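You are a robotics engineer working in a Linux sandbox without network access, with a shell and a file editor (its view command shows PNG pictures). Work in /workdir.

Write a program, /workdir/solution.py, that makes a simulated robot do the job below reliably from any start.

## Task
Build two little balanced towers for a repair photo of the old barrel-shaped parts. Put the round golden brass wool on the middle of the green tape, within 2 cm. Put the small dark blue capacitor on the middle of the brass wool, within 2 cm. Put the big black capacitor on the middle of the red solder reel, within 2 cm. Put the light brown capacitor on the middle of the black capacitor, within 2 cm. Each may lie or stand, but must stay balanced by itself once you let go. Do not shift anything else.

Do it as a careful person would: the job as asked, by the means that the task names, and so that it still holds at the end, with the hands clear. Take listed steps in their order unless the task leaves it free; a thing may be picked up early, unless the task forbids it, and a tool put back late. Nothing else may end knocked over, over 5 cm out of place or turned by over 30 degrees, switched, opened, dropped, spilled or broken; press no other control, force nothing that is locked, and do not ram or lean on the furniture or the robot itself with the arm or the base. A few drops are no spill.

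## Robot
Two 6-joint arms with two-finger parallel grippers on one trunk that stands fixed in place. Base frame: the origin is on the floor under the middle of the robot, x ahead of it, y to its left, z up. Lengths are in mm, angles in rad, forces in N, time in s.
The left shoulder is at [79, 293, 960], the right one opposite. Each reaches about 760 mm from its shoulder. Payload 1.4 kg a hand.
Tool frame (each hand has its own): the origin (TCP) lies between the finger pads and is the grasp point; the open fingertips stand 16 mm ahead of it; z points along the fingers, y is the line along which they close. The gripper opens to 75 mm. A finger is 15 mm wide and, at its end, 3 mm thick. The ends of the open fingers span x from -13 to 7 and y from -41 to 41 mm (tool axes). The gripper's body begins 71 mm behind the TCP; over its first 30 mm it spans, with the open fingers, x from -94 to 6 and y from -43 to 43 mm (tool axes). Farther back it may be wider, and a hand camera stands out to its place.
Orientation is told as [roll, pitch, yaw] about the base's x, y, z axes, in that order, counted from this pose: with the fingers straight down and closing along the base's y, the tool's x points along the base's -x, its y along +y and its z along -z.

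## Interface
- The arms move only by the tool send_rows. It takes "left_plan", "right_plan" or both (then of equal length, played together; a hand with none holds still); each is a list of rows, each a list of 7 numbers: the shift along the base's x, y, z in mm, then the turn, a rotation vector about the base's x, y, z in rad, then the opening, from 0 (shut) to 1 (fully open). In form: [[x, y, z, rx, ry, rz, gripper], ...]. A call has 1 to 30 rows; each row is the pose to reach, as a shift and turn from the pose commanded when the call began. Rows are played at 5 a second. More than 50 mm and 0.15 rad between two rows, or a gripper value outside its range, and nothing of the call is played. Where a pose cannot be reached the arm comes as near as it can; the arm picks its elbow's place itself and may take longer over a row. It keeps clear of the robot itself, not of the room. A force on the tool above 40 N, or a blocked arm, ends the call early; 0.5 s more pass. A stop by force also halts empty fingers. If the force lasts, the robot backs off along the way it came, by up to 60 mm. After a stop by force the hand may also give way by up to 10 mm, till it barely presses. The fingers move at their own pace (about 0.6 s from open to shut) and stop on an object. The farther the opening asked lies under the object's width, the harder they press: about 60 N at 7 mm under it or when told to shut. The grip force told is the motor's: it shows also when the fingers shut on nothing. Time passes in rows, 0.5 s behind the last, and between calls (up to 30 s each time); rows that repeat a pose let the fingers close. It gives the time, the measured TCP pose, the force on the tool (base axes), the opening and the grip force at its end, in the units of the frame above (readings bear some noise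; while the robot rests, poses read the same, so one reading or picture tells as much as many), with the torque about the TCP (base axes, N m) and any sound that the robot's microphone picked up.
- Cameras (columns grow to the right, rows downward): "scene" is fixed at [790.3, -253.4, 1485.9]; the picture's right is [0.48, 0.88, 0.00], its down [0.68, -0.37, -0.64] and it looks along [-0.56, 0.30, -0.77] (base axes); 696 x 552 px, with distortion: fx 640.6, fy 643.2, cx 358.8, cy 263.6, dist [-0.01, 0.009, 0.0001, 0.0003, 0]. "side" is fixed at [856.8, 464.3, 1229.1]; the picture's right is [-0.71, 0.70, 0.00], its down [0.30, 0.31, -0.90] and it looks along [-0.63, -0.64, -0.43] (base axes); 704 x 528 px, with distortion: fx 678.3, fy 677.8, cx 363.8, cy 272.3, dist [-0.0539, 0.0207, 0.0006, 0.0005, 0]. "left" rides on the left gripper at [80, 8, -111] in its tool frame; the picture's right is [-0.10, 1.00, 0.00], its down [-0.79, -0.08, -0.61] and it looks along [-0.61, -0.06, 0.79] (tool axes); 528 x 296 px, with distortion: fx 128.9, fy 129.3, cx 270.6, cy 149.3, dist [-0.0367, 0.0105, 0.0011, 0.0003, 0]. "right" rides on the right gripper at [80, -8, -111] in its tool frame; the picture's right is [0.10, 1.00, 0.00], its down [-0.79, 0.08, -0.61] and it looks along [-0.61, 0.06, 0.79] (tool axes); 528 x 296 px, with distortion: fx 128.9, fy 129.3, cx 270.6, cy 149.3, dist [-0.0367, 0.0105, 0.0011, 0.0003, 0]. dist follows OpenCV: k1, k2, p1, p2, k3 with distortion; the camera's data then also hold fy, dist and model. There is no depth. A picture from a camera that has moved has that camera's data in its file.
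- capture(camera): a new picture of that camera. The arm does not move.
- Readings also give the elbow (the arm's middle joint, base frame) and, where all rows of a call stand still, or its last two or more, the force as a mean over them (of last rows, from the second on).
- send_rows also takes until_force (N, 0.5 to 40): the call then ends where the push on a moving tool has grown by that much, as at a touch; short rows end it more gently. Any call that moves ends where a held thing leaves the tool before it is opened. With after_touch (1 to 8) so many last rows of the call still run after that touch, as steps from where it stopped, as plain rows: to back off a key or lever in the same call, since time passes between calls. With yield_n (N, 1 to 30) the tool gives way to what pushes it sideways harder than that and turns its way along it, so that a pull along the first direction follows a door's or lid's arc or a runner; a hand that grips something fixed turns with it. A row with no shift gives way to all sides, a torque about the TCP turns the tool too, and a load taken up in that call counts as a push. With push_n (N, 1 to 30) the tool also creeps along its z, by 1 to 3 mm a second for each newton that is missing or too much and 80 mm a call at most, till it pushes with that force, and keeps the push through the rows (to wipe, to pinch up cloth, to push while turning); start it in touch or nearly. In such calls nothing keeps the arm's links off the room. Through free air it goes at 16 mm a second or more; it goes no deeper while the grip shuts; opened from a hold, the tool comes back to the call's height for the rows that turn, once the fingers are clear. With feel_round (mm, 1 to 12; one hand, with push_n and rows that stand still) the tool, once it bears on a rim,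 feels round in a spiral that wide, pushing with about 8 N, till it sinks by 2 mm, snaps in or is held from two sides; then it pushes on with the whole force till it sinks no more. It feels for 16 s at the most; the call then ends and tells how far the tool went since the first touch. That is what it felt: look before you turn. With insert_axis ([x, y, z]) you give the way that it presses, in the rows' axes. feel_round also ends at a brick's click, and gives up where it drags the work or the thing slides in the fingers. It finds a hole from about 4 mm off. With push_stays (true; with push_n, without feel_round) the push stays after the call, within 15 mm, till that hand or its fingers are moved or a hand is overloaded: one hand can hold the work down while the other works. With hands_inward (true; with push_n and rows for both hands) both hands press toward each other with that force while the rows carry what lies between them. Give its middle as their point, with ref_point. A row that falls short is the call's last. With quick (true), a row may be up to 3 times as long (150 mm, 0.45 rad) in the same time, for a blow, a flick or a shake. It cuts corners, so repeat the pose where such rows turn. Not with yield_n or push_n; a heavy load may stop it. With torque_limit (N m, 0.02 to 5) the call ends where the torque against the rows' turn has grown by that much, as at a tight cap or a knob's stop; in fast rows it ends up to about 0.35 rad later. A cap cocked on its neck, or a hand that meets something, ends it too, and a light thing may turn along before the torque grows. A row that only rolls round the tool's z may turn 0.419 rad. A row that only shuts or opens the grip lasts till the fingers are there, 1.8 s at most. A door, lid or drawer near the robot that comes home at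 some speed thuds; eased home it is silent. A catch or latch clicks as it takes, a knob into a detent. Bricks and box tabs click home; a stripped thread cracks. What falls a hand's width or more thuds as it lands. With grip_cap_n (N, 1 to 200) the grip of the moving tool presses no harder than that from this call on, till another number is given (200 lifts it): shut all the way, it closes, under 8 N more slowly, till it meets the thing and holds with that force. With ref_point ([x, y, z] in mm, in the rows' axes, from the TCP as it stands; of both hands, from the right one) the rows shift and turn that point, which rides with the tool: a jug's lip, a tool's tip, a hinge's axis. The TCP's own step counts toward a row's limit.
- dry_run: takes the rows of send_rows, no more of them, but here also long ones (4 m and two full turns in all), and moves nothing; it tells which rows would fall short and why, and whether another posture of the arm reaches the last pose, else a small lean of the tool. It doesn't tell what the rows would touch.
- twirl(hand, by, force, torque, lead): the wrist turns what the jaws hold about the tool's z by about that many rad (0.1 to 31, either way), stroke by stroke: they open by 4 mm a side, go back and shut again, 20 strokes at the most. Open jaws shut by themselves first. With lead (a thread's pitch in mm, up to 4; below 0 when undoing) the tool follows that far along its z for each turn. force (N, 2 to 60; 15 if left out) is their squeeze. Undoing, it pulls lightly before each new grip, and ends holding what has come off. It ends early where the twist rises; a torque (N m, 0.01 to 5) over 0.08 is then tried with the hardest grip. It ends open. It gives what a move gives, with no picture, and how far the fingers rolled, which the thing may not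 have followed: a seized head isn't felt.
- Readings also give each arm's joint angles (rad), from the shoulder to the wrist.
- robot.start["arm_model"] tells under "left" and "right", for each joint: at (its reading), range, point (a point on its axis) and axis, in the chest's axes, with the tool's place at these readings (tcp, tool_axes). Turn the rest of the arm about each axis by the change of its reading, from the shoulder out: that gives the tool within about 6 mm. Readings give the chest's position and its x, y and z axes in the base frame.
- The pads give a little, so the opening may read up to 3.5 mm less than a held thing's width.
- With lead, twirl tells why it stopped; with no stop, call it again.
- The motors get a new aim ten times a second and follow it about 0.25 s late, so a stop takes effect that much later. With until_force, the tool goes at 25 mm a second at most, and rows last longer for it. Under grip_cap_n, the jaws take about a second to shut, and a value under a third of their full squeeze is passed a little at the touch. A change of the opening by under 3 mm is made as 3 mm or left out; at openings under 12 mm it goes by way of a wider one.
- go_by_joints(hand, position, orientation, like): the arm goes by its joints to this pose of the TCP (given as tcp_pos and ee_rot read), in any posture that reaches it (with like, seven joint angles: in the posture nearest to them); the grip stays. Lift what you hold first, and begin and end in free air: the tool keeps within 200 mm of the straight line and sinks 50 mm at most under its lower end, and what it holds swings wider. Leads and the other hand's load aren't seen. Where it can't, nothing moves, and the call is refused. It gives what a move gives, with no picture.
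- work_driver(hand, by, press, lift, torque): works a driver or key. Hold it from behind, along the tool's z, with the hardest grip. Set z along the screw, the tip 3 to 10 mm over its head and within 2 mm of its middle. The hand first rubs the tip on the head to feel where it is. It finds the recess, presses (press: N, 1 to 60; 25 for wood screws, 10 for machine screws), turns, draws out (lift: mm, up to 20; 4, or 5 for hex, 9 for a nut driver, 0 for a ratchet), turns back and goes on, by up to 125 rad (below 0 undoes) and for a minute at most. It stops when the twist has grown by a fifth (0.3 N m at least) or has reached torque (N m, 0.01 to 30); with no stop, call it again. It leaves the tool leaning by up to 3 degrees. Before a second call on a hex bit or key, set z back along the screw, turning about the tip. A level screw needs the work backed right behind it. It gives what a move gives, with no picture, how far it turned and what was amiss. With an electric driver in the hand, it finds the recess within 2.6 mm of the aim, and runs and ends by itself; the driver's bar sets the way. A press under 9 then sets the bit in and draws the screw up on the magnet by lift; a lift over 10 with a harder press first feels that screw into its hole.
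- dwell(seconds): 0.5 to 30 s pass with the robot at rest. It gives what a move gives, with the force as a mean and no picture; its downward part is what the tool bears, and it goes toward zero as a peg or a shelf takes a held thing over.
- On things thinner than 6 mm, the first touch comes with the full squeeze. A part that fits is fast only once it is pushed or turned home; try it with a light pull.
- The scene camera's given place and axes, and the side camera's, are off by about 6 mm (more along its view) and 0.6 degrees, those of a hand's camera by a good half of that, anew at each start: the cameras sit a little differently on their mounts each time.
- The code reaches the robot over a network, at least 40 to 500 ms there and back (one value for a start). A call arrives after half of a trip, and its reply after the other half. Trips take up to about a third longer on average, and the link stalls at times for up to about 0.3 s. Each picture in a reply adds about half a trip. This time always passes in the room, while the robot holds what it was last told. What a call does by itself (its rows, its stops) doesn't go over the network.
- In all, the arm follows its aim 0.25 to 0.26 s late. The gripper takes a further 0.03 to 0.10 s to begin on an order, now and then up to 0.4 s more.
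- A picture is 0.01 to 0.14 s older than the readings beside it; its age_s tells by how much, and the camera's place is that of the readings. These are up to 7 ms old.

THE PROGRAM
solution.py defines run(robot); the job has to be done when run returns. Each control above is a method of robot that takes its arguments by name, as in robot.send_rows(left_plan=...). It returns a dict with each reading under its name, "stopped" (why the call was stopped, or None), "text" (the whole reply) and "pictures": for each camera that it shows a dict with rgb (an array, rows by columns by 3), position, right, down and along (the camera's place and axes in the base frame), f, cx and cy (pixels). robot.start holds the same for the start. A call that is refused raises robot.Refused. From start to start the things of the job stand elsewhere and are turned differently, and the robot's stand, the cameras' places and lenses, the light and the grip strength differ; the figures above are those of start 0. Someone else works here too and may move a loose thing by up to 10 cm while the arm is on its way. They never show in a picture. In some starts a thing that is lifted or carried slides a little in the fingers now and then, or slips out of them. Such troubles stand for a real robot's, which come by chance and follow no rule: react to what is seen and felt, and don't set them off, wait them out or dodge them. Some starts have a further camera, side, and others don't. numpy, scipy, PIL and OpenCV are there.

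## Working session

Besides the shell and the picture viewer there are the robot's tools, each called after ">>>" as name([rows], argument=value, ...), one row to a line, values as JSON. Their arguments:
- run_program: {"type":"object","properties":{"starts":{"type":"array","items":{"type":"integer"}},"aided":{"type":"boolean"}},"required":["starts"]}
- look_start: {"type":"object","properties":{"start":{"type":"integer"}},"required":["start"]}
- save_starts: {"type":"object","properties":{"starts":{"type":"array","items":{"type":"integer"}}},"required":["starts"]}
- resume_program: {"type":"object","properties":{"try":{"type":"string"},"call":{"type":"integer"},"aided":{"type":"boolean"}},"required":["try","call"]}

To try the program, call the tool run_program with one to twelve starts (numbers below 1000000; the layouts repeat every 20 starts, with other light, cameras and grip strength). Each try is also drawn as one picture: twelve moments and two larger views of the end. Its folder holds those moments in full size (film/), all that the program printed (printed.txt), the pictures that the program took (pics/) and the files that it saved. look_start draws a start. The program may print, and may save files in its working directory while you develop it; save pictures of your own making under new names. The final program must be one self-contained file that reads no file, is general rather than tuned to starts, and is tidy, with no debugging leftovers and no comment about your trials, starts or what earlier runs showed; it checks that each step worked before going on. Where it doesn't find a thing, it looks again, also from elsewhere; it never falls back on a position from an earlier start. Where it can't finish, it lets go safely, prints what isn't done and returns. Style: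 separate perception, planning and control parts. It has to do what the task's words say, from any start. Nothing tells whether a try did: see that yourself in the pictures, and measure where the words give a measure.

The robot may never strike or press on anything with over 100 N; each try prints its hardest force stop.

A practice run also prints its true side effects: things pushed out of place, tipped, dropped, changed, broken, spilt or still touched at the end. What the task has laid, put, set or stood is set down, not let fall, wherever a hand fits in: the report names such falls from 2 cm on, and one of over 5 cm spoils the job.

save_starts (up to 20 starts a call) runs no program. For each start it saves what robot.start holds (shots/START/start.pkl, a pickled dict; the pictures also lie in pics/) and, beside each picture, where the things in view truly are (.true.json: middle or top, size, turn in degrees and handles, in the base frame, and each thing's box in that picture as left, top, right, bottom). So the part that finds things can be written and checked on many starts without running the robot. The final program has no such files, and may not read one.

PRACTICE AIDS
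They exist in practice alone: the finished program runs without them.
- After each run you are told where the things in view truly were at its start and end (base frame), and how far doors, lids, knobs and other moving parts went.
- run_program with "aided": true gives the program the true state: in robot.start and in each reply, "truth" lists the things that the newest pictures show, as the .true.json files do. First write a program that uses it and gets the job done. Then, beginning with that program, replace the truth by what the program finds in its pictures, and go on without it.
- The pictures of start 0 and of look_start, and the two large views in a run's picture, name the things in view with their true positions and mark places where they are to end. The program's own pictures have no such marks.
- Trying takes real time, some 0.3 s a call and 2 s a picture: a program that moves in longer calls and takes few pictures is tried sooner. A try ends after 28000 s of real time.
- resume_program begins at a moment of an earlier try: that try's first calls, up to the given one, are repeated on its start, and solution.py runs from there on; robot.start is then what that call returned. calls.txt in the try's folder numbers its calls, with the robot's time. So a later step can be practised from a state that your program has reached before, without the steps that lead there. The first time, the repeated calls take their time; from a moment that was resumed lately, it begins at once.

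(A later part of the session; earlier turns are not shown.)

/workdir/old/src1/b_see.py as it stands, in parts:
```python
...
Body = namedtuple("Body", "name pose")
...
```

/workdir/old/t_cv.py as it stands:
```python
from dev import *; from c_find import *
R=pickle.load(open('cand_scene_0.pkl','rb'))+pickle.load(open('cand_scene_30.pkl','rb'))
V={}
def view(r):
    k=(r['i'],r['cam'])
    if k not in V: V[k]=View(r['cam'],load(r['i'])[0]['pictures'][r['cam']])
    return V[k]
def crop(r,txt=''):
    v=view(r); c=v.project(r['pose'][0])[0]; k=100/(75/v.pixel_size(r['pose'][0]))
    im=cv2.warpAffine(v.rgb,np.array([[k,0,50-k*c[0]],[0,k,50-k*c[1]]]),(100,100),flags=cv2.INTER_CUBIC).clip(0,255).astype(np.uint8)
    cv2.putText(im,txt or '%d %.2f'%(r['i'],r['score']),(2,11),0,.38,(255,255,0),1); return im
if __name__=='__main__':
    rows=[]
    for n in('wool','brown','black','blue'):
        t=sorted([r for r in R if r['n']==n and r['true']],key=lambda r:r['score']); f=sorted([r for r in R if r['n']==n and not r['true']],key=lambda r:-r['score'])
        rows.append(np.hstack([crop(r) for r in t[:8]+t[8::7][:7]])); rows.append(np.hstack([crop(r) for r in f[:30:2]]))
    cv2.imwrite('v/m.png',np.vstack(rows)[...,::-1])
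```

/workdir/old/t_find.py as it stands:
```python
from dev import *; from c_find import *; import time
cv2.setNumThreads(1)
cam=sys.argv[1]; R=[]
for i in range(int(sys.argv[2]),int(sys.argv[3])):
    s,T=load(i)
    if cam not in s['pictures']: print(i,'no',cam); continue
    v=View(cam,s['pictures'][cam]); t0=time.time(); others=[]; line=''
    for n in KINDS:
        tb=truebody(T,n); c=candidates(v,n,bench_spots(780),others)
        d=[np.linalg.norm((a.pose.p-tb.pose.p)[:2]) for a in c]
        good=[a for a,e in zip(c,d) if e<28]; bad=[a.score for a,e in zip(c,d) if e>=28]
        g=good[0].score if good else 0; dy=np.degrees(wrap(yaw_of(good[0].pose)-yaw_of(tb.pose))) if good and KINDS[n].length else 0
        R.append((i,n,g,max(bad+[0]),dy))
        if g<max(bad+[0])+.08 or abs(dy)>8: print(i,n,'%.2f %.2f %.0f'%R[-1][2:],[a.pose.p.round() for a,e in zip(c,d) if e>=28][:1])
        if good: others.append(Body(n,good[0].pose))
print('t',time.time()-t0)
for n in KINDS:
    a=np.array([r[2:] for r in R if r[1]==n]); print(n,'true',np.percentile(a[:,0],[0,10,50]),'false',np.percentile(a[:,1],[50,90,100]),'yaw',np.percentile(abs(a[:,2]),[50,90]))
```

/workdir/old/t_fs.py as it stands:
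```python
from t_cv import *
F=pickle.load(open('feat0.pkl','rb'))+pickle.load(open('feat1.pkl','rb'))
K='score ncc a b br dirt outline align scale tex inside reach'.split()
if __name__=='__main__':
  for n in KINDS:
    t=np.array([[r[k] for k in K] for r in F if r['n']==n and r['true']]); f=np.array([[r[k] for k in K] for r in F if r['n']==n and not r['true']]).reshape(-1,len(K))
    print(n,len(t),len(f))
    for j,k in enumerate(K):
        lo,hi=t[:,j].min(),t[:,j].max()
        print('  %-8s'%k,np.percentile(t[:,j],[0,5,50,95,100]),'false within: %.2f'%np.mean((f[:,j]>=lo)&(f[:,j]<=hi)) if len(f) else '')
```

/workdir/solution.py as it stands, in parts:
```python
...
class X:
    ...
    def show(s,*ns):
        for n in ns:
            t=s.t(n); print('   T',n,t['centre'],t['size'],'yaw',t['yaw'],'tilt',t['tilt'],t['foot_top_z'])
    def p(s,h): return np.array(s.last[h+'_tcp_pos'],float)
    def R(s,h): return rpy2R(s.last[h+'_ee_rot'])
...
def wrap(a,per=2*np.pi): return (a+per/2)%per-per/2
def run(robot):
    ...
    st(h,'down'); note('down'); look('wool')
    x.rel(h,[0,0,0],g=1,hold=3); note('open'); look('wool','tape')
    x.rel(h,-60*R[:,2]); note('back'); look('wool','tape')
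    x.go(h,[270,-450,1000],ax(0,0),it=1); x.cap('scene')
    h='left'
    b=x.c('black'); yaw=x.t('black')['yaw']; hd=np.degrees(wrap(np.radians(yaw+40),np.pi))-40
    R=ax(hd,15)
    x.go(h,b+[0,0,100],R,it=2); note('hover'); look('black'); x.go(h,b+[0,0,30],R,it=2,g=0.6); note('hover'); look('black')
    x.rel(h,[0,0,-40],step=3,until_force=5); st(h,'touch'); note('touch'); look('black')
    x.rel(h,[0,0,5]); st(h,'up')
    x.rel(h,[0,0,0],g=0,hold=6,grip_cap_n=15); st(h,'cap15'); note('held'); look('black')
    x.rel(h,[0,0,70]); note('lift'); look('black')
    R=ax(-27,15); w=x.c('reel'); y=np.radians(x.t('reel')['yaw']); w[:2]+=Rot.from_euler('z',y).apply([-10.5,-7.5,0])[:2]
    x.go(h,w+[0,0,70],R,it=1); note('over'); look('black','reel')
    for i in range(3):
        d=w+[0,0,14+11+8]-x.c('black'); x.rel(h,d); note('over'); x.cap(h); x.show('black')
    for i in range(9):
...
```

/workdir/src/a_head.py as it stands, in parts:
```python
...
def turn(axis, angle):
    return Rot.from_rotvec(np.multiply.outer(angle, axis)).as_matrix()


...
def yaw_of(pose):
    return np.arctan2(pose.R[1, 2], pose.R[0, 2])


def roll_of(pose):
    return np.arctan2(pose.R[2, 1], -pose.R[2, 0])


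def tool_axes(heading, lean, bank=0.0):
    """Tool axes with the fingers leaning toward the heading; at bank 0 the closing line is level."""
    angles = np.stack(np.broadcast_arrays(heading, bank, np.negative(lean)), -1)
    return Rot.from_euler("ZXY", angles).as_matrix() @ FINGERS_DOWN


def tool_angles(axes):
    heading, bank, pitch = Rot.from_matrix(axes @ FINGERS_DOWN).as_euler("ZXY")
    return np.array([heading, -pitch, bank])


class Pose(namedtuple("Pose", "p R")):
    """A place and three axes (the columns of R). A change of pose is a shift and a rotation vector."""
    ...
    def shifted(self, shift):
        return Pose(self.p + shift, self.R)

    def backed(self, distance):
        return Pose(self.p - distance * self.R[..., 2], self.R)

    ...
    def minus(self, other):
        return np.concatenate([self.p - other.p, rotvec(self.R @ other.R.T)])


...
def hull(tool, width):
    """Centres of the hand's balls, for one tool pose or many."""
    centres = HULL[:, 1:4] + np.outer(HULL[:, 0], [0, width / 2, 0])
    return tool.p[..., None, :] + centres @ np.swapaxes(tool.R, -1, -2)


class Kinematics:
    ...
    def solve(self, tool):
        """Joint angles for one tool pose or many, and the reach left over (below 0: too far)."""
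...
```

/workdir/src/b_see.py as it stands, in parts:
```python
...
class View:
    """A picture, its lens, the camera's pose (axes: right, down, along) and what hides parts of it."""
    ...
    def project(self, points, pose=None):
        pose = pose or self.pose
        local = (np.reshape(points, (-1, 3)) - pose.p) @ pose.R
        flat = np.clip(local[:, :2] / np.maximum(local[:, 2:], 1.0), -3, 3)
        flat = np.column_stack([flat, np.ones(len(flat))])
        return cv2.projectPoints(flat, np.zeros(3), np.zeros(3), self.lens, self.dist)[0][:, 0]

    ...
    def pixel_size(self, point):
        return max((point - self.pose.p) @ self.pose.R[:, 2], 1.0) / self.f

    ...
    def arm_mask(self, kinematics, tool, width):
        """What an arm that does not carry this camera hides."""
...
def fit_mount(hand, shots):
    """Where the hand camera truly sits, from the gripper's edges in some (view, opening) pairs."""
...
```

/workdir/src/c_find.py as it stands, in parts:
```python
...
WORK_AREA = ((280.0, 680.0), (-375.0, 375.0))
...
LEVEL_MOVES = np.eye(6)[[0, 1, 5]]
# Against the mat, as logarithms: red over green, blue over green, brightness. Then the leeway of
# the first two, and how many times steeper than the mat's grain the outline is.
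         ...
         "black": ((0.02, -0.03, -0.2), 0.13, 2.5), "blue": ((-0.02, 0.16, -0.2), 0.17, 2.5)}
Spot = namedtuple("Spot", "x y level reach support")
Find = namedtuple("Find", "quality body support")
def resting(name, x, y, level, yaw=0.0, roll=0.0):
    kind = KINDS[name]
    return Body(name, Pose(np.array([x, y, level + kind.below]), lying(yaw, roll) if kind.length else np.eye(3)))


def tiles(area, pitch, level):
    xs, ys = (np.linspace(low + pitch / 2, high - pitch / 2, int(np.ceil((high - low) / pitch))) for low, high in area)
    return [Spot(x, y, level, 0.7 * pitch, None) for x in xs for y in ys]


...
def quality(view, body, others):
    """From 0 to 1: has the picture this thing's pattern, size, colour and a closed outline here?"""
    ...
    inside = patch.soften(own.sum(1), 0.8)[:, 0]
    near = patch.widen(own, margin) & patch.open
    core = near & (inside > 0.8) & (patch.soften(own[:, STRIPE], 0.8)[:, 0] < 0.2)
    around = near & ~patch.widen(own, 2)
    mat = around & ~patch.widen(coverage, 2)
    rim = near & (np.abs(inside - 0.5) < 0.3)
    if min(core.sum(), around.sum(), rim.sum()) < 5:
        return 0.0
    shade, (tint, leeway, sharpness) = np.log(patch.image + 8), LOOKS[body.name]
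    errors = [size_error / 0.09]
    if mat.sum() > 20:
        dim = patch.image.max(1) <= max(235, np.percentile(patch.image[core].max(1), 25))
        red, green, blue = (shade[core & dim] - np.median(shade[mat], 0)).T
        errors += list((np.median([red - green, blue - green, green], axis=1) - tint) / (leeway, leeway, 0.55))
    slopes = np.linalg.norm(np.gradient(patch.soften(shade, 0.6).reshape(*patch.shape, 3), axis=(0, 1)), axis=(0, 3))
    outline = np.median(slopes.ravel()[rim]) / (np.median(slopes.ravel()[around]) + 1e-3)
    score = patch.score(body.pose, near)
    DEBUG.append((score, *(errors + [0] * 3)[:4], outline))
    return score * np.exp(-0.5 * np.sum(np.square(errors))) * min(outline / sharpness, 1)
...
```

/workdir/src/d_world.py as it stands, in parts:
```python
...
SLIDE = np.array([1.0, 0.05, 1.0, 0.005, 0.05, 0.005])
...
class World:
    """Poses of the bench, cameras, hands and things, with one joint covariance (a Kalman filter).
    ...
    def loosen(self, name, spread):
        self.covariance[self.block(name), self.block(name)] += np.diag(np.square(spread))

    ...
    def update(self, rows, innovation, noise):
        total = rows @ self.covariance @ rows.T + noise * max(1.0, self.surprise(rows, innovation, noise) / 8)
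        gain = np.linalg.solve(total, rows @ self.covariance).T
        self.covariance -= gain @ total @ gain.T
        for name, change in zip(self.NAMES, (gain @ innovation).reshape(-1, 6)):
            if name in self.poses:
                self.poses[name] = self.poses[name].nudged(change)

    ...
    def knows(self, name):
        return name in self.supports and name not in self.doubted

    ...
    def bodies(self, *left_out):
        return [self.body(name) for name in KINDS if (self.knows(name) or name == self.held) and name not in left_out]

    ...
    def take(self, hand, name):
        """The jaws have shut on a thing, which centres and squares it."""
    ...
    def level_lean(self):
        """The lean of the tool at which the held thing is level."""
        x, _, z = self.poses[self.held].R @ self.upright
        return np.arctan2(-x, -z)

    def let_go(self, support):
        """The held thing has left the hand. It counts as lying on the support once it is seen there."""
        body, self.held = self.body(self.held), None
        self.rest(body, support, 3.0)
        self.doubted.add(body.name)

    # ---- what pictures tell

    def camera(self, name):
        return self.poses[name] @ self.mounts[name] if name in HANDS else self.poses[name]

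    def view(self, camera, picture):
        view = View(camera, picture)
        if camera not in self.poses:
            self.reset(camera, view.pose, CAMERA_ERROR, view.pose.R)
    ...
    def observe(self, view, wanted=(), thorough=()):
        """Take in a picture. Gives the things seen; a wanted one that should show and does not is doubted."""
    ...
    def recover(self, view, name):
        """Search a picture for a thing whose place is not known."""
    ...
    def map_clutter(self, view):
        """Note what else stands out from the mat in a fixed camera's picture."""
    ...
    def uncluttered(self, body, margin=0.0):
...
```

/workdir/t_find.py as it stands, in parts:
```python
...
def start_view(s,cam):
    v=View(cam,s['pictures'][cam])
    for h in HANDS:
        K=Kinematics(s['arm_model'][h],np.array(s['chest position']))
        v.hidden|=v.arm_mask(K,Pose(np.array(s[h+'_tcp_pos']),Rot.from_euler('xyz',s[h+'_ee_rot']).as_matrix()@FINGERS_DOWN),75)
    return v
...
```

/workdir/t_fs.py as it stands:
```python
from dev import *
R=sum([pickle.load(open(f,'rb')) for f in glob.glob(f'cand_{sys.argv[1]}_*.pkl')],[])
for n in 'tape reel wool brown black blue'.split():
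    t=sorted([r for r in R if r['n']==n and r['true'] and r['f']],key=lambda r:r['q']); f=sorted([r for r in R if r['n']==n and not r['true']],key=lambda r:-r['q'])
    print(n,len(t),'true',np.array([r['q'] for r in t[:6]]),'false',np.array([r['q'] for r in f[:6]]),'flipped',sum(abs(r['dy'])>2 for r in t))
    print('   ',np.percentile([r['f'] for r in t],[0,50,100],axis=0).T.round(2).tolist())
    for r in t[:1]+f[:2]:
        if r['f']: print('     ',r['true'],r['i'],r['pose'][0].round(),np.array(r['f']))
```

```bash
cd /workdir; cat > src/e_plan.py <<'EOF'
from d_world import *
# ======================================================================================
# Planning: which hand, which grasp, which way
# ======================================================================================

LEANS = np.radians(np.arange(-20, 41, 5))
HEADINGS = np.arange(36) * np.pi / 18
HOVER, SAFE_GAP, RELAY_COST = 60.0, 20.0, 3.0
TIP_CORNERS, PAD_MIDDLE = np.array([(6.0, 0.0, 16.0), (-10.0, 0.0, 16.0)]), -1.0
BEAM_FRONT, BEAM_TOP = 175.0, 870.0
# Where a thing is to go: onto a support or a place on the bench, at one of some headings with their costs.
Target = namedtuple("Target", "support place headings costs")
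Plan = namedtuple("Plan", "cost hand lean heading target")


def grasp(name, centre, heading, lean):
    """Tool poses that hold a thing at this place, with the fingertips just above its foot."""
    kind, axes = KINDS[name], tool_axes(heading, lean)
    height = 0.3 * kind.radius + np.max(-axes[..., 2, :] @ TIP_CORNERS.T, -1) - kind.below
    along = (height + PAD_MIDDLE * axes[..., 2, 0]) / -axes[..., 2, 2]
    return Pose(centre - PAD_MIDDLE * axes[..., 0] - along[..., None] * axes[..., 2], axes)


def opening_for(name):
    return 2 * KINDS[name].radius + (18 if KINDS[name].length else 25)


def barrier(value, least, ample):
    return np.where(value < least, np.inf, 3 * np.clip((ample - value) / (ample - least), 0, None) ** 2)


class Planner:
    def __init__(self, world):
        self.world = world
        self.footprint = cv2.convexHull(np.float32([body.pose.p[:2] for body in world.bodies()] or [(0, 0)]))

    def clearance(self, centres, radii, left_out):
        """Least gap between some balls (last axis) and the things or the robot's beam."""
        gaps = [np.hypot(np.maximum(centres[..., 0] - BEAM_FRONT, 0), np.maximum(centres[..., 2] - BEAM_TOP, 0))]
        for name, pose in self.world.bodies(*left_out):
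            kind, offset = KINDS[name], centres - pose.p
            half = max(kind.length / 2 - 4, 0)
            offset -= np.clip(offset @ pose.R[:, 2], -half, half)[..., None] * pose.R[:, 2]
            gaps.append(np.hypot(np.maximum(np.linalg.norm(offset[..., :2], axis=-1) - kind.radius, 0),
                                 np.maximum(offset[..., 2] - kind.above, 0)))
        return (np.min(gaps, 0) - radii).min(-1)

    def strain(self, hand, tool, width, left_out):
        """Cost of tool poses and of hovering behind them: reach, joint ranges and room."""
        arm, cost = self.world.kinematics[hand], 0.0
        for pose in (tool, tool.backed(HOVER / 2), tool.backed(HOVER)):
            angles, spare = arm.solve(pose)
            room = np.minimum(angles - arm.limits[:, 0], arm.limits[:, 1] - angles).min(-1)
            gap = self.clearance(hull(pose, width), HULL[:, 4], left_out)
            cost = np.maximum(cost, barrier(spare, 8, 45) + barrier(room, 0.1, 0.3) + barrier(gap, -1, 15))
        return cost

    def table(self, hand, name, centre, support, headings, leans):
        """Cost of holding a thing at a place, for each lean (rows) and heading."""
        lean, heading = (grid.ravel() for grid in np.meshgrid(leans, headings, indexing="ij"))
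        cost = self.strain(hand, grasp(name, centre, heading, lean), opening_for(name), [name, support])
        # The arm moves finest sideways, and a thing on a barrel has least room sideways.
        askew = np.sin(heading - self.world.kinematics[hand].azimuth(centre)) ** 2
        cost += ((lean - 0.26) / 0.5) ** 2 + askew * (2.0 if support and KINDS[support].length else 0.3)
        return cost.reshape(len(leans), -1)

    def picks(self, hand, name):
        pose = self.world.poses[name]
        headings = yaw_of(pose) + np.array([0, np.pi]) if KINDS[name].length else HEADINGS
        return headings, self.table(hand, name, pose.p, self.world.supports[name], headings, LEANS)

    def destination(self, name, target):
        """Where a thing's centre is to end, and the heading from which the target's headings count."""
        place, heading = target.place, 0.0
        if target.support:
            pose = self.world.poses[target.support]
            place, heading = pose.p[:2], yaw_of(pose) if KINDS[target.support].length else 0.0
        return np.append(place, self.world.level(target.support) + KINDS[name].below), heading

    def places(self, hand, name, target, leans=LEANS):
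        centre, heading = self.destination(name, target)
        return self.table(hand, name, centre, target.support, heading + target.headings, leans) + target.costs

    def target_on(self, name, support):
        """A capacitor goes along a capacitor; so one that is to bear another is turned to suit that one."""
        if KINDS[support].length:
            turns = np.radians([0, 180]) + np.radians([[0], [-15], [15], [-35], [35], [90]])
            return Target(support, None, turns.ravel(), 10 * np.abs(np.sin(turns.ravel())))
        target = Target(support, None, HEADINGS, np.zeros(len(HEADINGS)))
        rider = next((upper for upper, lower in STEPS if lower == name), None)
        if not (KINDS[name].length and self.world.knows(rider)):
            return target
        centre = self.destination(name, target)[0] + (KINDS[name].above + KINDS[rider].below) * UP
        costs = np.min([self.table(hand, rider, centre, name, HEADINGS, LEANS)
                        + np.minimum(self.picks(hand, rider)[1].min(1, keepdims=True), RELAY_COST)
                        for hand in HANDS], (0, 1))
        return target._replace(costs=np.minimum(np.minimum(costs, np.roll(costs, len(HEADINGS) // 2)), 12))

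    def free_places(self, name):
        """Bare places between where the things first lay, so surely on the bench; the roomiest first."""
        scored = []
        for spot in tiles(WORK_AREA, 25, self.world.level(None)):
            body = resting(name, *spot[:3])
            inside = cv2.pointPolygonTest(self.footprint, spot[:2], True)
            room = float(self.clearance(body.pose.p[None], KINDS[name].radius, [name]))
            if inside > 5 and room > 25 and self.world.uncluttered(body, 30):
                scored.append((min(room, 70) + min(inside, 40), body.pose.p[:2]))
        places = []
        for _, place in sorted(scored, key=lambda item: -item[0]):
            if all(np.linalg.norm(place - other) > 45 for other in places):
                places.append(place)
        return places[:6]

    def direct(self, name, target):
        """The cheapest way to bring a thing to a target in one grasp, so at one lean."""
        plans = []
        for hand in HANDS:
            headings, picks = self.picks(hand, name)
            costs = picks.min(1) + self.places(hand, name, target).min(1)
            row = costs.argmin()
            plans.append(Plan(costs[row], hand, LEANS[row], headings[picks[row].argmin()], target))
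        return min(plans, key=lambda plan: plan.cost)

    def plan(self, name, support):
        """The next grasp toward laying a thing on a support (None: aside), perhaps by way of the bench."""
        plans, target = [], self.target_on(name, support) if support else None
        if target:
            plans.append(self.direct(name, target))
            if plans[0].cost < RELAY_COST + target.costs.min():
                return plans[0]
            finals = [self.places(hand, name, target).min(1, keepdims=True) for hand in HANDS]
        for place in self.free_places(name):
            stop = Target(None, place, HEADINGS, np.zeros(len(HEADINGS)))
            if target:
                costs = np.min([self.places(hand, name, stop) + final for hand, final in zip(HANDS, finals)], (0, 1))
                costs = np.minimum(costs, np.roll(costs, len(HEADINGS) // 2) if KINDS[name].length else costs.min())
                stop = stop._replace(costs=costs + RELAY_COST)
            plans.append(self.direct(name, stop))
        return min((plan for plan in plans if np.isfinite(plan.cost)), key=lambda plan: plan.cost, default=None)

    def release(self, target, heading, lean):
        """The tool pose at which the held thing rests on a target."""
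        centre, zero = self.destination(self.world.held, target)
        axes = tool_axes(zero + heading, lean)
        return Pose(centre - axes @ self.world.poses[self.world.held].p, axes)

    def landing(self, target):
        """Cost, heading and lean for setting the held thing down: as level as can be."""
        world = self.world
        tilts = np.radians([0, -5, 5, -10, 10, -20, 20, -35, 35])
        leans = np.clip(world.level_lean() + tilts, LEANS[0], LEANS[-1] + 0.05)
        costs = self.places(world.holder, world.held, target, leans)
        costs += ((leans - world.level_lean())[:, None] / 0.07) ** 2
        row, column = np.unravel_index(costs.argmin(), costs.shape)
        return costs[row, column], target.headings[column], leans[row]

    def refuge(self):
        """The handiest place on the bench for the held thing."""
        here = self.world.body(self.world.held).pose.p[:2]
        targets = [Target(None, place, HEADINGS, np.linalg.norm(place - here) / 60)
                   for place in self.free_places(self.world.held)]
        return min(targets, key=lambda target: self.landing(target)[0], default=None)

    def route(self, hand, goal, width):
        """Legs of poses that swing round the arm's base to a goal, no higher than is needed to pass clear."""
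        world, arm = self.world, self.world.kinematics[hand]

        def coordinates(pose):
            azimuth, (heading, lean, bank) = arm.azimuth(pose.p), tool_angles(pose.R)
            return [azimuth, np.linalg.norm((pose.p - arm.base)[:2]), pose.p[2], wrap(heading - azimuth), lean, bank]

        def between(first, last):
            azimuth, radius, z, heading, lean, bank = np.linspace(first, last, 120).T
            places = np.column_stack([radius * np.cos(azimuth), radius * np.sin(azimuth), z - arm.base[2]])
            return Pose(arm.base + places, tool_axes(azimuth + heading, lean, bank))

        ends = np.array([coordinates(world.poses[hand]), coordinates(goal)])
        for floor in ends[:, 2].min() + np.arange(0, 150, 12):
            raised = ends.copy()
            raised[:, 2] = np.maximum(raised[:, 2], floor)
            path = between(*raised)
            gaps = self.clearance(hull(path, width), HULL[:, 4], [world.held])
            if world.held and world.holder == hand:
                load = path.p + path.R @ world.poses[world.held].p
                gaps = np.minimum(gaps, self.clearance(load[:, None], KINDS[world.held].radius + 3, [world.held]))
            needed = [gaps[end] - 1 + 0.3 * np.linalg.norm(path.p - path.p[end], axis=1) for end in (0, -1)]
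            if np.all(gaps >= np.minimum(np.minimum(*needed), SAFE_GAP)):
                break
        stops = [ends[0], *raised, ends[1]]
        return [between(first, last) for first, last in zip(stops, stops[1:]) if np.any(first != last)]

    def parks(self, hand, view):
        """Poses beside the bench for an arm, those first that hide least from a fixed camera."""
        arm, outward = self.world.kinematics[hand], 1 if hand == "left" else -1
        points = [spot[:3] for spot in tiles(WORK_AREA, 40, self.world.level(None))]
        pixels = np.clip(view.project(points), 0, view.size - 1).astype(int)
        weights = np.array([1.0 if cv2.pointPolygonTest(self.footprint, point[:2], True) > -40 else 0.1
                            for point in points])
        scored = []
        for azimuth, cost in ((0.6, 0.0), (0.3, 0.1), (0.0, 0.2), (0.95, 0.3)):
            place = arm.base + turn(UP, outward * azimuth) @ [255, 0, self.world.level(None) + 220 - arm.base[2]]
            pose = Pose(place, tool_axes(outward * azimuth, 0.0))
            hidden = view.arm_mask(arm, pose, OPEN_WIDTH)[pixels[:, 1], pixels[:, 0]] > 0
            scored.append((cost + weights @ hidden, pose))
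        return [pose for _, pose in sorted(scored, key=lambda item: item[0])]

    def lookouts(self, names):
        """Hands and poses from which to look over the bench, those near the things' last places first."""
        last = [self.world.poses[name].p for name in names if name in self.world.poses] or [np.zeros(3)]
        found = []
        for (hand, side), x, y in product((("left", 1), ("right", -1)), (400, 530), (70, 240)):
            place = np.array([x, side * y, self.world.level(None) + 115])
            pose = Pose(place, tool_axes(self.world.kinematics[hand].azimuth(place), 0.15 if x < 500 else 0.45))
            found.append((np.linalg.norm(last - place, axis=1).min(), hand, pose))
        return [item[1:] for item in sorted(found, key=lambda item: item[0])]
EOF
cat > src/f_act.py <<'EOF'
from e_plan import *
# ======================================================================================
# Control: moving one arm
# ======================================================================================

GRIP_FORCE, TOUCH_FORCE = 20.0, 6.0
ROW_TURN, ROWS_A_CALL = 0.1, 20


class Setback(Exception):
    """Something did not go as planned; the job is to look again and plan anew."""


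class Arm:
    """Moves a hand by shifts from where it is estimated to be."""

    def __init__(self, robot, world, hand):
        self.robot, self.world, self.hand = robot, world, hand
        self.opening = OPEN_WIDTH
        self.support_force = self.sinking_force = 0.0

    @property
    def pose(self):
        return self.world.poses[self.hand]

    @property
    def load(self):
        return self.world.held if self.world.holder == self.hand else None

    def grips(self, name):
        return abs(self.world.widths[self.hand] + 0.5 - 2 * KINDS[name].radius) < 1.5 + 0.2 * KINDS[name].radius

    def send(self, changes, **options):
        """Play rows; true if nothing stopped them."""
        rows = [[*map(float, change), self.opening / OPEN_WIDTH] for change in changes]
        try:
            reply = self.robot.send_rows(**{f"{self.hand}_plan": rows}, **options)
        except self.robot.Refused as refusal:
            raise Setback(f"a move was refused ({refusal})") from None
        self.world.follow(self.hand, reply)
        self.support_force = reply[f"{self.hand}_wrist_force"][2]
        if changes[-1][2] < -6 and not reply["stopped"]:
            self.sinking_force = self.support_force
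        if self.load and self.opening == 0 and self.world.widths[self.hand] < 1.4 * KINDS[self.load].radius:
            title = KINDS[self.load].title
            self.world.let_go(None)
            raise Setback(f"the {title} slipped out of the fingers")
        return not reply["stopped"]

    def shift(self, change, pace=10.0, **options):
        count = max(np.linalg.norm(change[:3]) / pace, np.linalg.norm(change[3:]) / ROW_TURN, 1)
        return self.send(np.linspace(0, change, min(int(np.ceil(count)), ROWS_A_CALL) + 1)[1:], **options)

    def follow(self, path):
        """Go along a dense path of poses."""
        pace, poses = 20.0 if self.load else 35.0, [Pose(*pose) for pose in zip(*path)]
        steps = [np.linalg.norm(b.minus(a).reshape(2, 3), axis=1) / (pace, ROW_TURN) for a, b in zip(poses, poses[1:])]
        progress = np.append(0, np.cumsum(np.max(steps, 1)))
        marks = np.linspace(0, progress[-1], int(np.ceil(progress[-1] + 1e-6)) + 1)
        poses = [poses[index] for index in np.searchsorted(progress, marks)]
        for first in range(0, len(poses) - 1, ROWS_A_CALL):
            if not self.send([pose.minus(poses[first]) for pose in poses[first + 1:first + ROWS_A_CALL + 1]]):
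                raise Setback(f"the {self.hand} arm was stopped on its way")

    def off(self, goal):
        """How far a goal is: ahead, sideways and up, and by how much it is turned."""
        error = goal.minus(self.pose)
        return np.append(error[:3] @ turn(UP, tool_angles(goal.R)[0]), np.linalg.norm(error[3:]))

    def settle(self, goal, tolerance, tries=8):
        """Close in on a goal; the joints stick, so it may take several steps. True once within the tolerance."""
        for _ in range(tries):
            error, off = goal.minus(self.pose), self.off(goal)
            if np.all(np.abs(off) <= tolerance):
                return True
            error[:3] = turn(UP, tool_angles(goal.R)[0]) @ (off * (np.abs(off) > 0.5 * np.array(tolerance)))[:3]
            error[3:] *= off[3] > 0.7 * tolerance[3]
            free = self.shift(error, **({"until_force": TOUCH_FORCE} if error[2] < -5 else {}))
            if error[2] < 0 and self.support_force > self.sinking_force + TOUCH_FORCE or not free and error[2] > -5:
                break
        return bool(np.all(np.abs(self.off(goal)) <= tolerance))

    def lower(self, goal):
        """Come down in small steps till the load bears lightly on what is under it; gives the gap as estimated."""
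        pushed = 0
        for _ in range(14):
            _, sideways, up, _ = self.off(goal)
            rise = self.support_force - max(self.sinking_force, 0.5)
            if up > 2 or pushed >= 2 or rise > (2.2 if up > -4 else 4.5):
                break
            pushed += up > -1
            self.shift(np.append(goal.R[:, 1] * sideways * (abs(sideways) > 0.6 and up < -1.5) - 2 * UP, np.zeros(3)))
        return -self.off(goal)[2]

    def set_fingers(self, opening):
        self.opening = float(min(opening, OPEN_WIDTH))
        self.send(np.zeros((3, 6)), grip_cap_n=GRIP_FORCE)

    def back_off(self, distance):
        self.shift(self.pose.backed(distance).minus(self.pose))


# ======================================================================================
# Control: the job
# ======================================================================================

TRIES_A_STEP, NEAR_MIDDLE = 7, 14.0
ROUGH, CLOSE, FINE = (4.0, 3.0, 4.0, 0.05), (2.5, 1.5, 2.0, 0.035), (2.5, 0.8, 2.0, 0.035)


class Job:
    def __init__(self, robot):
        self.robot, self.world = robot, World(robot.start)
        self.arms = {hand: Arm(robot, self.world, hand) for hand in HANDS}
        self.fixed_cameras = [camera for camera in ("scene", "side") if camera in robot.start["pictures"]]
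        self.planner = self.parks = None
        self.unsettled, self.faint = set(), {}

    def begin(self):
        """Find the things in the first pictures, put the arms aside and measure how the hand cameras sit."""
        world, pictures = self.world, self.robot.start["pictures"]
        scene = world.view("scene", pictures["scene"])
        for name in KINDS:
            world.recover(scene, name)
        world.map_clutter(scene)
        self.planner = Planner(world)
        self.parks = {hand: self.planner.parks(hand, scene) for hand in HANDS}
        for hand in HANDS:
            shots = [(View(hand, pictures[hand]), world.widths[hand])]
            self.travel(hand, self.parks[hand][0])
            world.mounts[hand] = fit_mount(hand, shots + [(self.capture(hand), world.widths[hand])])

    def capture(self, camera):
        return self.world.view(camera, self.robot.capture(camera=camera)["pictures"][camera])

    def travel(self, hand, goal):
        arm = self.arms[hand]
        if np.any(np.abs(arm.off(goal)) > (15, 15, 15, 0.15)):
            for leg in self.planner.route(hand, goal, max(arm.opening, self.world.widths[hand])):
                arm.follow(leg)

    # ---- looking

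    def look(self, camera, wanted=(), thorough=()):
        """Take a picture in, and search it for wanted things that are not where they were."""
        world, view = self.world, self.capture(camera)
        if world.held and world.holder == camera:
            world.loosen(world.held, SLIDE)
            wanted = [*wanted, world.held]
        seen = world.observe(view, wanted, thorough)
        return seen | {name for name in KINDS if name in wanted and name != world.held
                       and not world.knows(name) and world.recover(view, name)}

    def outlooks(self, missing):
        """Cameras to look with, the arms having been put in place for each."""
        for choice in range(2):
            for hand in HANDS:
                self.travel(hand, self.parks[hand][choice])
            yield from self.fixed_cameras
        for hand, pose in self.planner.lookouts(missing):
            other = HANDS[1 - HANDS.index(hand)]
            self.travel(other, self.parks[other][0])
            self.travel(hand, pose)
            yield hand

    def survey(self):
        """Check where each thing is; look from elsewhere for those that do not show."""
        missing = set(KINDS)
        for camera in self.outlooks(missing):
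            missing -= self.look(camera, missing, self.unsettled & missing)
            missing |= {name for name in KINDS if not self.world.knows(name)}
            if not missing:
                break
        self.unsettled.clear()
        for hand in HANDS:
            self.travel(hand, self.parks[hand][0])

    def confirm(self, hand, name, thorough=False):
        """See that a thing is there. One that shows only to the fixed cameras is taken on their word."""
        world = self.world
        place = world.poses[name].p
        if name in self.faint and np.linalg.norm(self.faint[name] - place) < 8:
            self.look(hand)
        elif not any(name in self.look(camera, [name], [name] * thorough) for camera in [hand, *self.fixed_cameras]):
            self.faint[name] = place
            raise Setback(f"the {KINDS[name].title} does not show where it was")
        return np.linalg.norm(world.poses[name].p - place) < 15

    # ---- handling

    def pick(self, name, plan):
        world, arm = self.world, self.arms[plan.hand]

        def goal():
            pose = world.poses[name]
            askew = wrap(yaw_of(pose) - plan.heading, np.pi) if KINDS[name].length else 0.0
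            return grasp(name, pose.p, plan.heading + askew, plan.lean)

        arm.opening = opening_for(name)
        self.travel(plan.hand, goal().backed(HOVER))
        for distance in (35, 14, 0):
            if not self.confirm(plan.hand, name, distance == 35) or arm.off(goal())[3] > 0.45:
                raise Setback(f"the {KINDS[name].title} has been moved")
            arm.settle(goal().backed(distance), CLOSE if distance < 20 else ROUGH)
        self.look(plan.hand)
        if not arm.settle(goal(), CLOSE) and np.any(np.abs(arm.off(goal())) > ROUGH):
            raise Setback(f"the fingers do not get round the {KINDS[name].title}")
        arm.set_fingers(0)
        self.unsettled.add(name)
        if not arm.grips(name):
            arm.set_fingers(opening_for(name))
            raise Setback(f"the fingers missed the {KINDS[name].title}")
        world.take(plan.hand, name)
        self.faint.pop(name, None)
        self.look(plan.hand, thorough=[name])
        arm.back_off(42)

    def bring(self, target):
        """Carry the held thing to just above a target, following the target if it is moved."""
        hand = self.world.holder
        for _ in range(4):
            cost, heading, lean = self.planner.landing(target)
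            if not np.isfinite(cost):
                break
            self.travel(hand, self.planner.release(target, heading, lean).backed(36))
            level = self.world.level_lean()
            if not target.support:
                self.look(hand)
            elif not self.confirm(hand, target.support):
                continue
            if abs(self.world.level_lean() - level) < 0.1:
                return heading, lean
        raise Setback(f"the {KINDS[self.world.held].title} cannot be brought to its place")

    def put(self, target):
        world, arm, name = self.world, self.arms[self.world.holder], self.world.held
        narrow = bool(target.support and KINDS[target.support].length)

        def goal(gap=0.0):
            return self.planner.release(target, heading, lean).shifted(gap * UP)

        def check():
            """Look again; false if the support has been moved or the load has swung in the fingers."""
            if target.support:
                return self.confirm(arm.hand, target.support) and abs(world.level_lean() - level) < 0.15
            self.look(arm.hand)
            return abs(world.level_lean() - level) < 0.15

        for attempt in range(5):
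            heading, lean = self.bring(target)
            level = world.level_lean()
            for gap, tolerance in [(15, CLOSE), (5, CLOSE)] + [(4, FINE)] * narrow:
                arm.settle(goal(gap), tolerance)
                if not check():
                    break
            else:
                arm.settle(goal(4), FINE if narrow else CLOSE)
                arm.lower(goal())
                if check() and np.all(np.abs(arm.off(goal())[:3]) < (6, 1.8 + 0.3 * attempt if narrow else 5, 8)):
                    break
            arm.back_off(25)
        else:
            raise Setback(f"the {KINDS[name].title} does not come to rest in its place")
        arm.set_fingers(opening_for(name))
        world.let_go(target.support)
        arm.back_off(45)
        self.look(arm.hand, [name], [name])

    def clear_up(self):
        """After a setback: set down what is held, and get the hands up."""
        for _ in range(3):
            try:
                for arm in self.arms.values():
                    if arm.pose.p[2] < self.world.level(None) + 90:
                        arm.back_off(30 if arm.load else 50)
                    if arm.load:
                        self.put(self.planner.refuge())
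                return
            except Setback as setback:
                print(f"Setback: {setback}.")

    def stands(self, name, support):
        world = self.world
        return (world.knows(name) and world.knows(support) and world.supports[name] == support
                and np.linalg.norm((world.poses[name].p - world.poses[support].p)[:2]) < NEAR_MIDDLE)

    def work_on(self, name, support):
        """One grasp toward a step: first of anything that lies in its way, else of the thing itself."""
        world = self.world
        for other in KINDS:
            if other != name and world.knows(other) and world.supports[other] in (name, support):
                name, support = other, None
        plan = self.planner.plan(name, support)
        if plan is None:
            raise Setback(f"no grasp brings the {KINDS[name].title} to its place")
        self.pick(name, plan)
        self.put(plan.target)

    def next_step(self, tries):
        for name, support in STEPS:
            ready = all(self.stands(*step) for step in STEPS if step[0] == support)
            if (ready and not self.stands(name, support) and tries[name] < TRIES_A_STEP
                    and self.world.knows(name) and self.world.knows(support)):
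                return name, support
        return None

    def carry_out(self):
        tries = dict.fromkeys(KINDS, 0)
        for _ in range(TRIES_A_STEP * len(STEPS)):
            try:
                self.survey()
                step = self.next_step(tries)
                if step is None:
                    return
                tries[step[0]] += 1
                self.work_on(*step)
            except Setback as setback:
                print(f"Setback: {setback}.")
                self.clear_up()

    def report(self):
        for name, support in STEPS:
            state = "Done" if self.stands(name, support) else "NOT DONE"
            print(f"{state}: the {KINDS[name].title} on the middle of the {KINDS[support].title}.")


def run(robot):
    job = Job(robot)
    job.begin()
    job.carry_out()
    job.report()
EOF
cat > hooks.py <<'EOF'

# ---- development hooks ----
import pickle, time, traceback
np.set_printoptions(precision=1, suppress=True, linewidth=220)
SH={'tape':'insulating tape','reel':'reel of solder wire','wool':'brass wool','black':'big black capacitor','blue':'dark blue capacitor','brown':'bulged brown capacitor'}
LOG=[]; TRUTH={}; VERB=[]
def V(*a): VERB.append(' '.join(str(x) for x in a))
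def P(*a): V(*a); print(*a)
def tc(n):
    t=TRUTH.get(SH[n])
    if not t: return None
    c=np.array(t['centre'],float); y=np.radians(t['yaw']); o={'reel':(-10.5,-7.5),'black':(2,0),'blue':(1.7,0)}.get(n,(0,0))
    return c+turn(UP,y)@[*o,{'tape':.5,'wool':-2.3}.get(n,0)]
class Spy:
    def __init__(s,r):
        s.r=r; s.start=r.start; s.Refused=r.Refused; s.n=0; s.note('start',{},r.start)
    def note(s,k,kw,r):
        for t in r.get('truth') or []: TRUTH[t['name']]=t
        q={a:b for a,b in r.items() if a!='text'}
        if q.get('pictures'): q['pictures']={c:{a:b for a,b in p.items() if a!='rgb'} for c,p in q['pictures'].items()}
        LOG.append((k,kw,q)); return r
    def capture(s,**kw):
        s.n+=1; V('#%d capture'%s.n,kw['camera']); return s.note('capture',kw,s.r.capture(**kw))
    def send_rows(s,**kw):
        s.n+=1; r=s.note('send_rows',kw,s.r.send_rows(**kw)); h='left' if 'left_plan' in kw else 'right'; rows=kw[h+'_plan']
        V('#%d'%s.n,h[0],len(rows),np.array(rows[-1][:3]),np.degrees(rows[-1][3:6]),'->',np.array(r[h+'_tcp_pos']),'F',r[h+'_wrist_force'],'w',r[h+'_gripper_width'],(r['stopped'] or '')[:110]); return r
def TRACE(w,view,name,res,surprise):
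    V('      %-5s sc %.2f sur %4.1f nz %4.1f'%(name,res.score,surprise,res.noise),res.amounts[:3],np.degrees(res.amounts[3:]),'sd',np.sqrt(np.diag(res.covariance))[:3])
def spy(cls,name,before=None,after=None):
    f=getattr(cls,name)
    def g(s,*a,**k):
        if before: before(s,*a,**k)
        r=f(s,*a,**k)
        if after: after(s,r,*a,**k)
        return r
    setattr(cls,name,g)
def rel(w,n,s):
    if tc(n) is None or not s or tc(s) is None: return ''
    h=tool_angles(w.poses[w.holder].R)[0]; R=turn(UP,h); up=KINDS[n].below+KINDS[s].above
    return 'est %s true %s tilt %s'%((w.body(n).pose.p-w.poses[s].p)@R-up*UP,(tc(n)-tc(s))@R-up*UP,TRUTH[SH[n]]['tilt'])
CUR={}
spy(Planner,'plan',after=lambda s,r,n,sup:P('PLAN',n,sup,r and (r.hand,'cost %.1f lean %.0f head %.0f'%(r.cost,np.degrees(r.lean),np.degrees(wrap(r.heading))),r.target.support or r.target.place),'call',len(LOG)))
spy(Job,'put',before=lambda s,t:CUR.update(n=s.world.held,s=t.support),after=lambda s,r,t:(P('   laid',CUR['n'],rel(s.world,CUR['n'],CUR['s']),'roll %.0f'%np.degrees(roll_of(s.world.poses[CUR['n']])),'known',s.world.knows(CUR['n'])),CUR.clear()))
def looked(s,r,cam,*a):
    w=s.world; V('   seen',sorted(r),*(['err',w.poses[cam].minus(w.readings[cam])*[1,1,1,57,57,57]] if cam in HANDS else []),*(['held',w.poses[w.held].p,'lean %.0f'%np.degrees(w.level_lean())] if w.held else []),rel(w,CUR['n'],CUR['s']) if CUR and w.held else '')
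spy(Job,'look',after=lambda s,r,*a,**k:looked(s,r,*a))
spy(World,'let_go',before=lambda w,sup:P('   let go',w.held,rel(w,w.held,sup),'held',w.poses[w.held].p,'call',len(LOG)))
spy(World,'recover',after=lambda w,r,v,n:(V if len(LOG)==1 and r else P)('   recover',n,v.camera,r,*([w.poses[n].p,w.supports[n],'roll %.0f'%np.degrees(roll_of(w.poses[n])),'true',tc(n)] if r else [])))
spy(Job,'survey',after=lambda s,r:V('SURVEY',{n:(str(s.world.poses[n].p-tc(n)) if tc(n) is not None else '') for n in KINDS if s.world.knows(n)},'bench %.1f'%s.world.level(None)))
_search=search
def search(*a,**k):
    r=_search(*a,**k); V('   search',a[1],[(round(float(f.quality),2),str(f.body.pose.p),f.support) for f in r[:4]]); return r
_run=run
def run(robot):
    t0=time.process_time()
    try: _run(Spy(robot))
    except Exception: traceback.print_exc(file=__import__('sys').stdout)
    print('cpu %.0f'%(time.process_time()-t0))
    if not globals().get('REPLAY'): pickle.dump(LOG,open('log.pkl','wb'))
    open(globals().get('REPLAY') or 'verb.txt','w').write('\n'.join(VERB))
EOF
cat > build.py <<'EOF'
import sys,glob,re
text=''
for f in sorted(glob.glob('src/?_*.py')):
    s=re.sub(r'^from \w_\w+ import \*\n','',open(f).read(),flags=re.M)
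    text+=('\n\n' if text else '')+s.rstrip('\n')+'\n'
if 'final' in sys.argv:
    text='\n'.join(l for l in text.split('\n') if 'TRACE' not in l and 'DEBUG' not in l)
else:
    text+=open('hooks.py').read()
    for extra in sys.argv[1:]: text+=open(extra).read()
open('solution.py','w').write(text); compile(text,'solution.py','exec'); print(len(text.split('\n')),'lines')
EOF
python3 build.py; cat o1.txt o2.txt
```

```text
1493 lines
```

```bash
cd /workdir; while pgrep -f t_find.py >/dev/null; do sleep 5; done; cat o1.txt o2.txt; python3 t_fs.py scene
```

```text
18.907200574874878
25.47396945953369
tape 60 true [0.15 0.15 0.16 0.17 0.17 0.18] false [0.17 0.16 0.11 0.1  0.1  0.1 ] flipped 0
    [[0.85, 0.9, 0.94], [-0.28, -0.1, 0.24], [-0.49, -0.14, 0.6], [-0.66, -0.2, 0.58], [-1.88, -0.96, 0.75], [3.46, 6.64, 10.38]]
      True 26 [590. -91. 790.] [ 0.89 -0.25 -0.41 -0.29 -1.81  3.46]
      False 29 [ 676. -216.  790.] [ 0.38  0.13 -0.37  0.12 -0.02  1.48]
      False 48 [ 660. -251.  790.] [ 0.38  0.15 -0.42  0.01  0.15  1.43]
reel 82 true [0.03 0.06 0.08 0.09 0.17 0.17] false [0.35 0.26 0.24 0.24 0.23 0.23] flipped 0
    [[0.35, 0.74, 0.88], [-0.43, -0.01, 1.45], [-0.44, 0.08, 0.68], [-0.06, -0.02, 0.02], [-1.55, -0.73, 0.61], [0.96, 6.86, 11.72]]
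      True 2 [593. 186. 794.] [ 0.35  1.38 -0.34 -0.01 -0.76  0.96]
      False 42 [ 343. -367.  794.] [ 0.58  0.04 -0.62 -0.03  0.79  3.68]
      False 31 [531. 163. 794.] [ 0.37  0.32 -0.33  0.01 -0.71  3.34]
wool 61 true [0.27 0.38 0.39 0.42 0.43 0.43] false [0.13 0.09 0.05 0.05 0.05 0.04] flipped 0
    [[0.55, 0.64, 0.75], [-0.32, 0.33, 1.03], [-0.13, 0.05, 0.34], [-0.57, 0.01, 0.3], [-0.37, 0.08, 0.9], [2.38, 3.52, 5.43]]
      True 52 [319. -74. 792.] [ 0.58  0.98  0.34 -0.54 -0.37  5.01]
      False 6 [684. 358. 792.] [ 0.42 -0.31 -0.29  1.43 -0.36  2.88]
      False 47 [ 262. -293.  792.] [ 0.66  0.48 -1.24  1.32  0.7   2.55]
brown 60 true [0.23 0.23 0.33 0.39 0.43 0.48] false [0.3  0.28 0.25 0.25 0.24 0.22] flipped 3
    [[0.62, 0.87, 0.96], [-0.49, 0.03, 0.29], [-0.43, 0.17, 0.38], [-0.78, -0.04, 1.22], [-1.59, -0.06, 0.82], [4.1, 9.13, 12.72]]
      True 40 [509. 105. 789.] [ 0.89  0.15  0.36  0.53 -1.51  9.16]
      False 34 [ 345. -102.  789.] [ 0.68  0.29 -0.85  0.92  0.11  7.31]
      False 20 [342. 177. 789.] [ 0.66 -0.7  -0.87  0.67  0.05  7.92]
black 70 true [0.6  0.62 0.64 0.65 0.65 0.66] false [0.59 0.47 0.47 0.46 0.46 0.45] flipped 8
    [[0.71, 0.87, 0.96], [-0.36, 0.02, 0.4], [-0.19, 0.03, 0.44], [-0.44, -0.01, 0.57], [-0.67, 0.06, 0.65], [1.9, 4.04, 8.6]]
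      True 6 [570. 104. 791.] [ 0.8  -0.13  0.11  0.01  0.06  1.9 ]
      False 42 [ 346. -247.  791.] [ 0.86 -0.16 -0.23 -0.01  0.15  1.79]
      False 25 [612.  15. 791.] [ 0.66 -0.36 -0.02  0.15  0.71  5.64]
blue 61 true [0.39 0.42 0.55 0.56 0.57 0.57] false [0.42 0.34 0.32 0.28 0.24 0.23] flipped 7
    [[0.71, 0.88, 0.96], [-0.44, 0.01, 0.63], [-0.21, 0.0, 0.26], [-0.73, 0.02, 0.91], [-0.98, -0.12, 1.13], [2.01, 4.36, 10.45]]
      True 18 [326. -58. 788.] [ 0.89 -0.01 -0.21  0.57  1.13  5.82]
      False 20 [ 351. -242.  788.] [ 0.64 -0.48  0.3  -0.72  0.11  3.55]
      False 42 [ 341. -254.  788.] [ 0.84 -0.75  0.05 -1.12  0.09  5.93]
```

```bash
cd /workdir; python3 - <<'EOF'
s=open('src/c_find.py').read()
a=s.index("# Against the mat"); b=s.index("Spot = namedtuple")
s=s[:a]+'''# A thing against the mat, as logarithms: its tint (red and blue over green), the leeway of that and
# how much brighter it is at most. Then how many times steeper than the mat's grain its outline is.
LOOKS = {"tape": ((-0.35, -0.35), 0.5, 2.0, 3.5), "reel": ((0.5, 0.0), 0.7, 2.0, 4.0),
         "wool": ((0.17, -0.42), 0.18, 1.0, 2.5), "brown": ((0.11, -0.25), 0.18, 2.0, 5.5),
         "black": ((0.02, -0.03), 0.13, 0.15, 2.6), "blue": ((-0.02, 0.16), 0.17, 0.25, 2.6)}
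'''+s[b:]
s=s.replace("(tint, leeway, sharpness)","(tint, leeway, brightest, sharpness)")
s=s.replace("errors += list((np.median([red - green, blue - green, green], axis=1) - tint) / (leeway, leeway, 0.55))","errors += [*(np.median([red - green, blue - green], axis=1) - tint) / leeway,\n                   max(np.median(green) - brightest, 0) / 0.25]")
open('src/c_find.py','w').write(s)
EOF
cat > t_cv.py <<'EOF'
from t_find import *
R=sum([pickle.load(open(f,'rb')) for f in glob.glob(f'cand_{sys.argv[1]}_*.pkl')],[])
V={}
def view(r):
    k=(r['i'],r['cam'])
    if k not in V: V.clear(); V[k]=start_view(load(r['i'])[0],r['cam'])
    return V[k]
def crop(r):
    v=view(r); c=v.project(r['pose'][0])[0]; k=120/(110/v.pixel_size(r['pose'][0]))
    im=cv2.warpAffine(v.rgb+(v.hidden>0)[...,None]*np.float32([50,0,0]),np.array([[k,0,60-k*c[0]],[0,k,60-k*c[1]]]),(120,120),flags=cv2.INTER_CUBIC).clip(0,255).astype(np.uint8)
    cv2.putText(im,'%d %.2f'%(r['i'],r['q']),(2,11),0,.4,(255,255,0),1); return im
rows=[]
for n in KINDS:
    for r in sorted([r for r in R if r['n']==n and r['q']>(.1 if n in('tape','reel') else .15)],key=lambda r:r['i']): r['q']=quality(view(r),Body(n,Pose(*r['pose'])),[])
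    best={}
    for r in R:
        if r['n']==n and r['true'] and r['q']>best.get(r['i'],{'q':-1})['q']: best[r['i']]=r
    t=sorted(best.values(),key=lambda r:r['q']); f=sorted([r for r in R if r['n']==n and not r['true']],key=lambda r:-r['q'])
    rows.append(np.hstack([crop(r) for r in t[:4]+f[:8]])); print(n,np.round([r['q'] for r in t[::6]],2),'least lead',min(best[r['i']]['q']-r['q'] for r in f if r['i'] in best).round(2))
cv2.imwrite('v/m.png',np.vstack(rows)[...,::-1])
EOF
OMP_NUM_THREADS=1 python3 t_cv.py scene; python3 build.py
```

```text
tape [0.65 0.8  0.83 0.84 0.85 0.86 0.88 0.88 0.89 0.9 ] least lead 0.57
reel [0.59 0.66 0.68 0.7  0.72 0.73 0.75 0.76 0.78 0.8 ] least lead 0.39
wool [0.29 0.48 0.53 0.55 0.57 0.58 0.6  0.62 0.64 0.66] least lead 0.26
brown [0.5  0.66 0.7  0.73 0.76 0.81 0.84 0.85 0.87 0.91] least lead 0.33
black [0.58 0.73 0.75 0.79 0.81 0.83 0.85 0.87 0.88 0.9 ] least lead 0.19
blue [0.54 0.67 0.7  0.76 0.79 0.82 0.83 0.86 0.87 0.89] least lead 0.34
1494 lines
```

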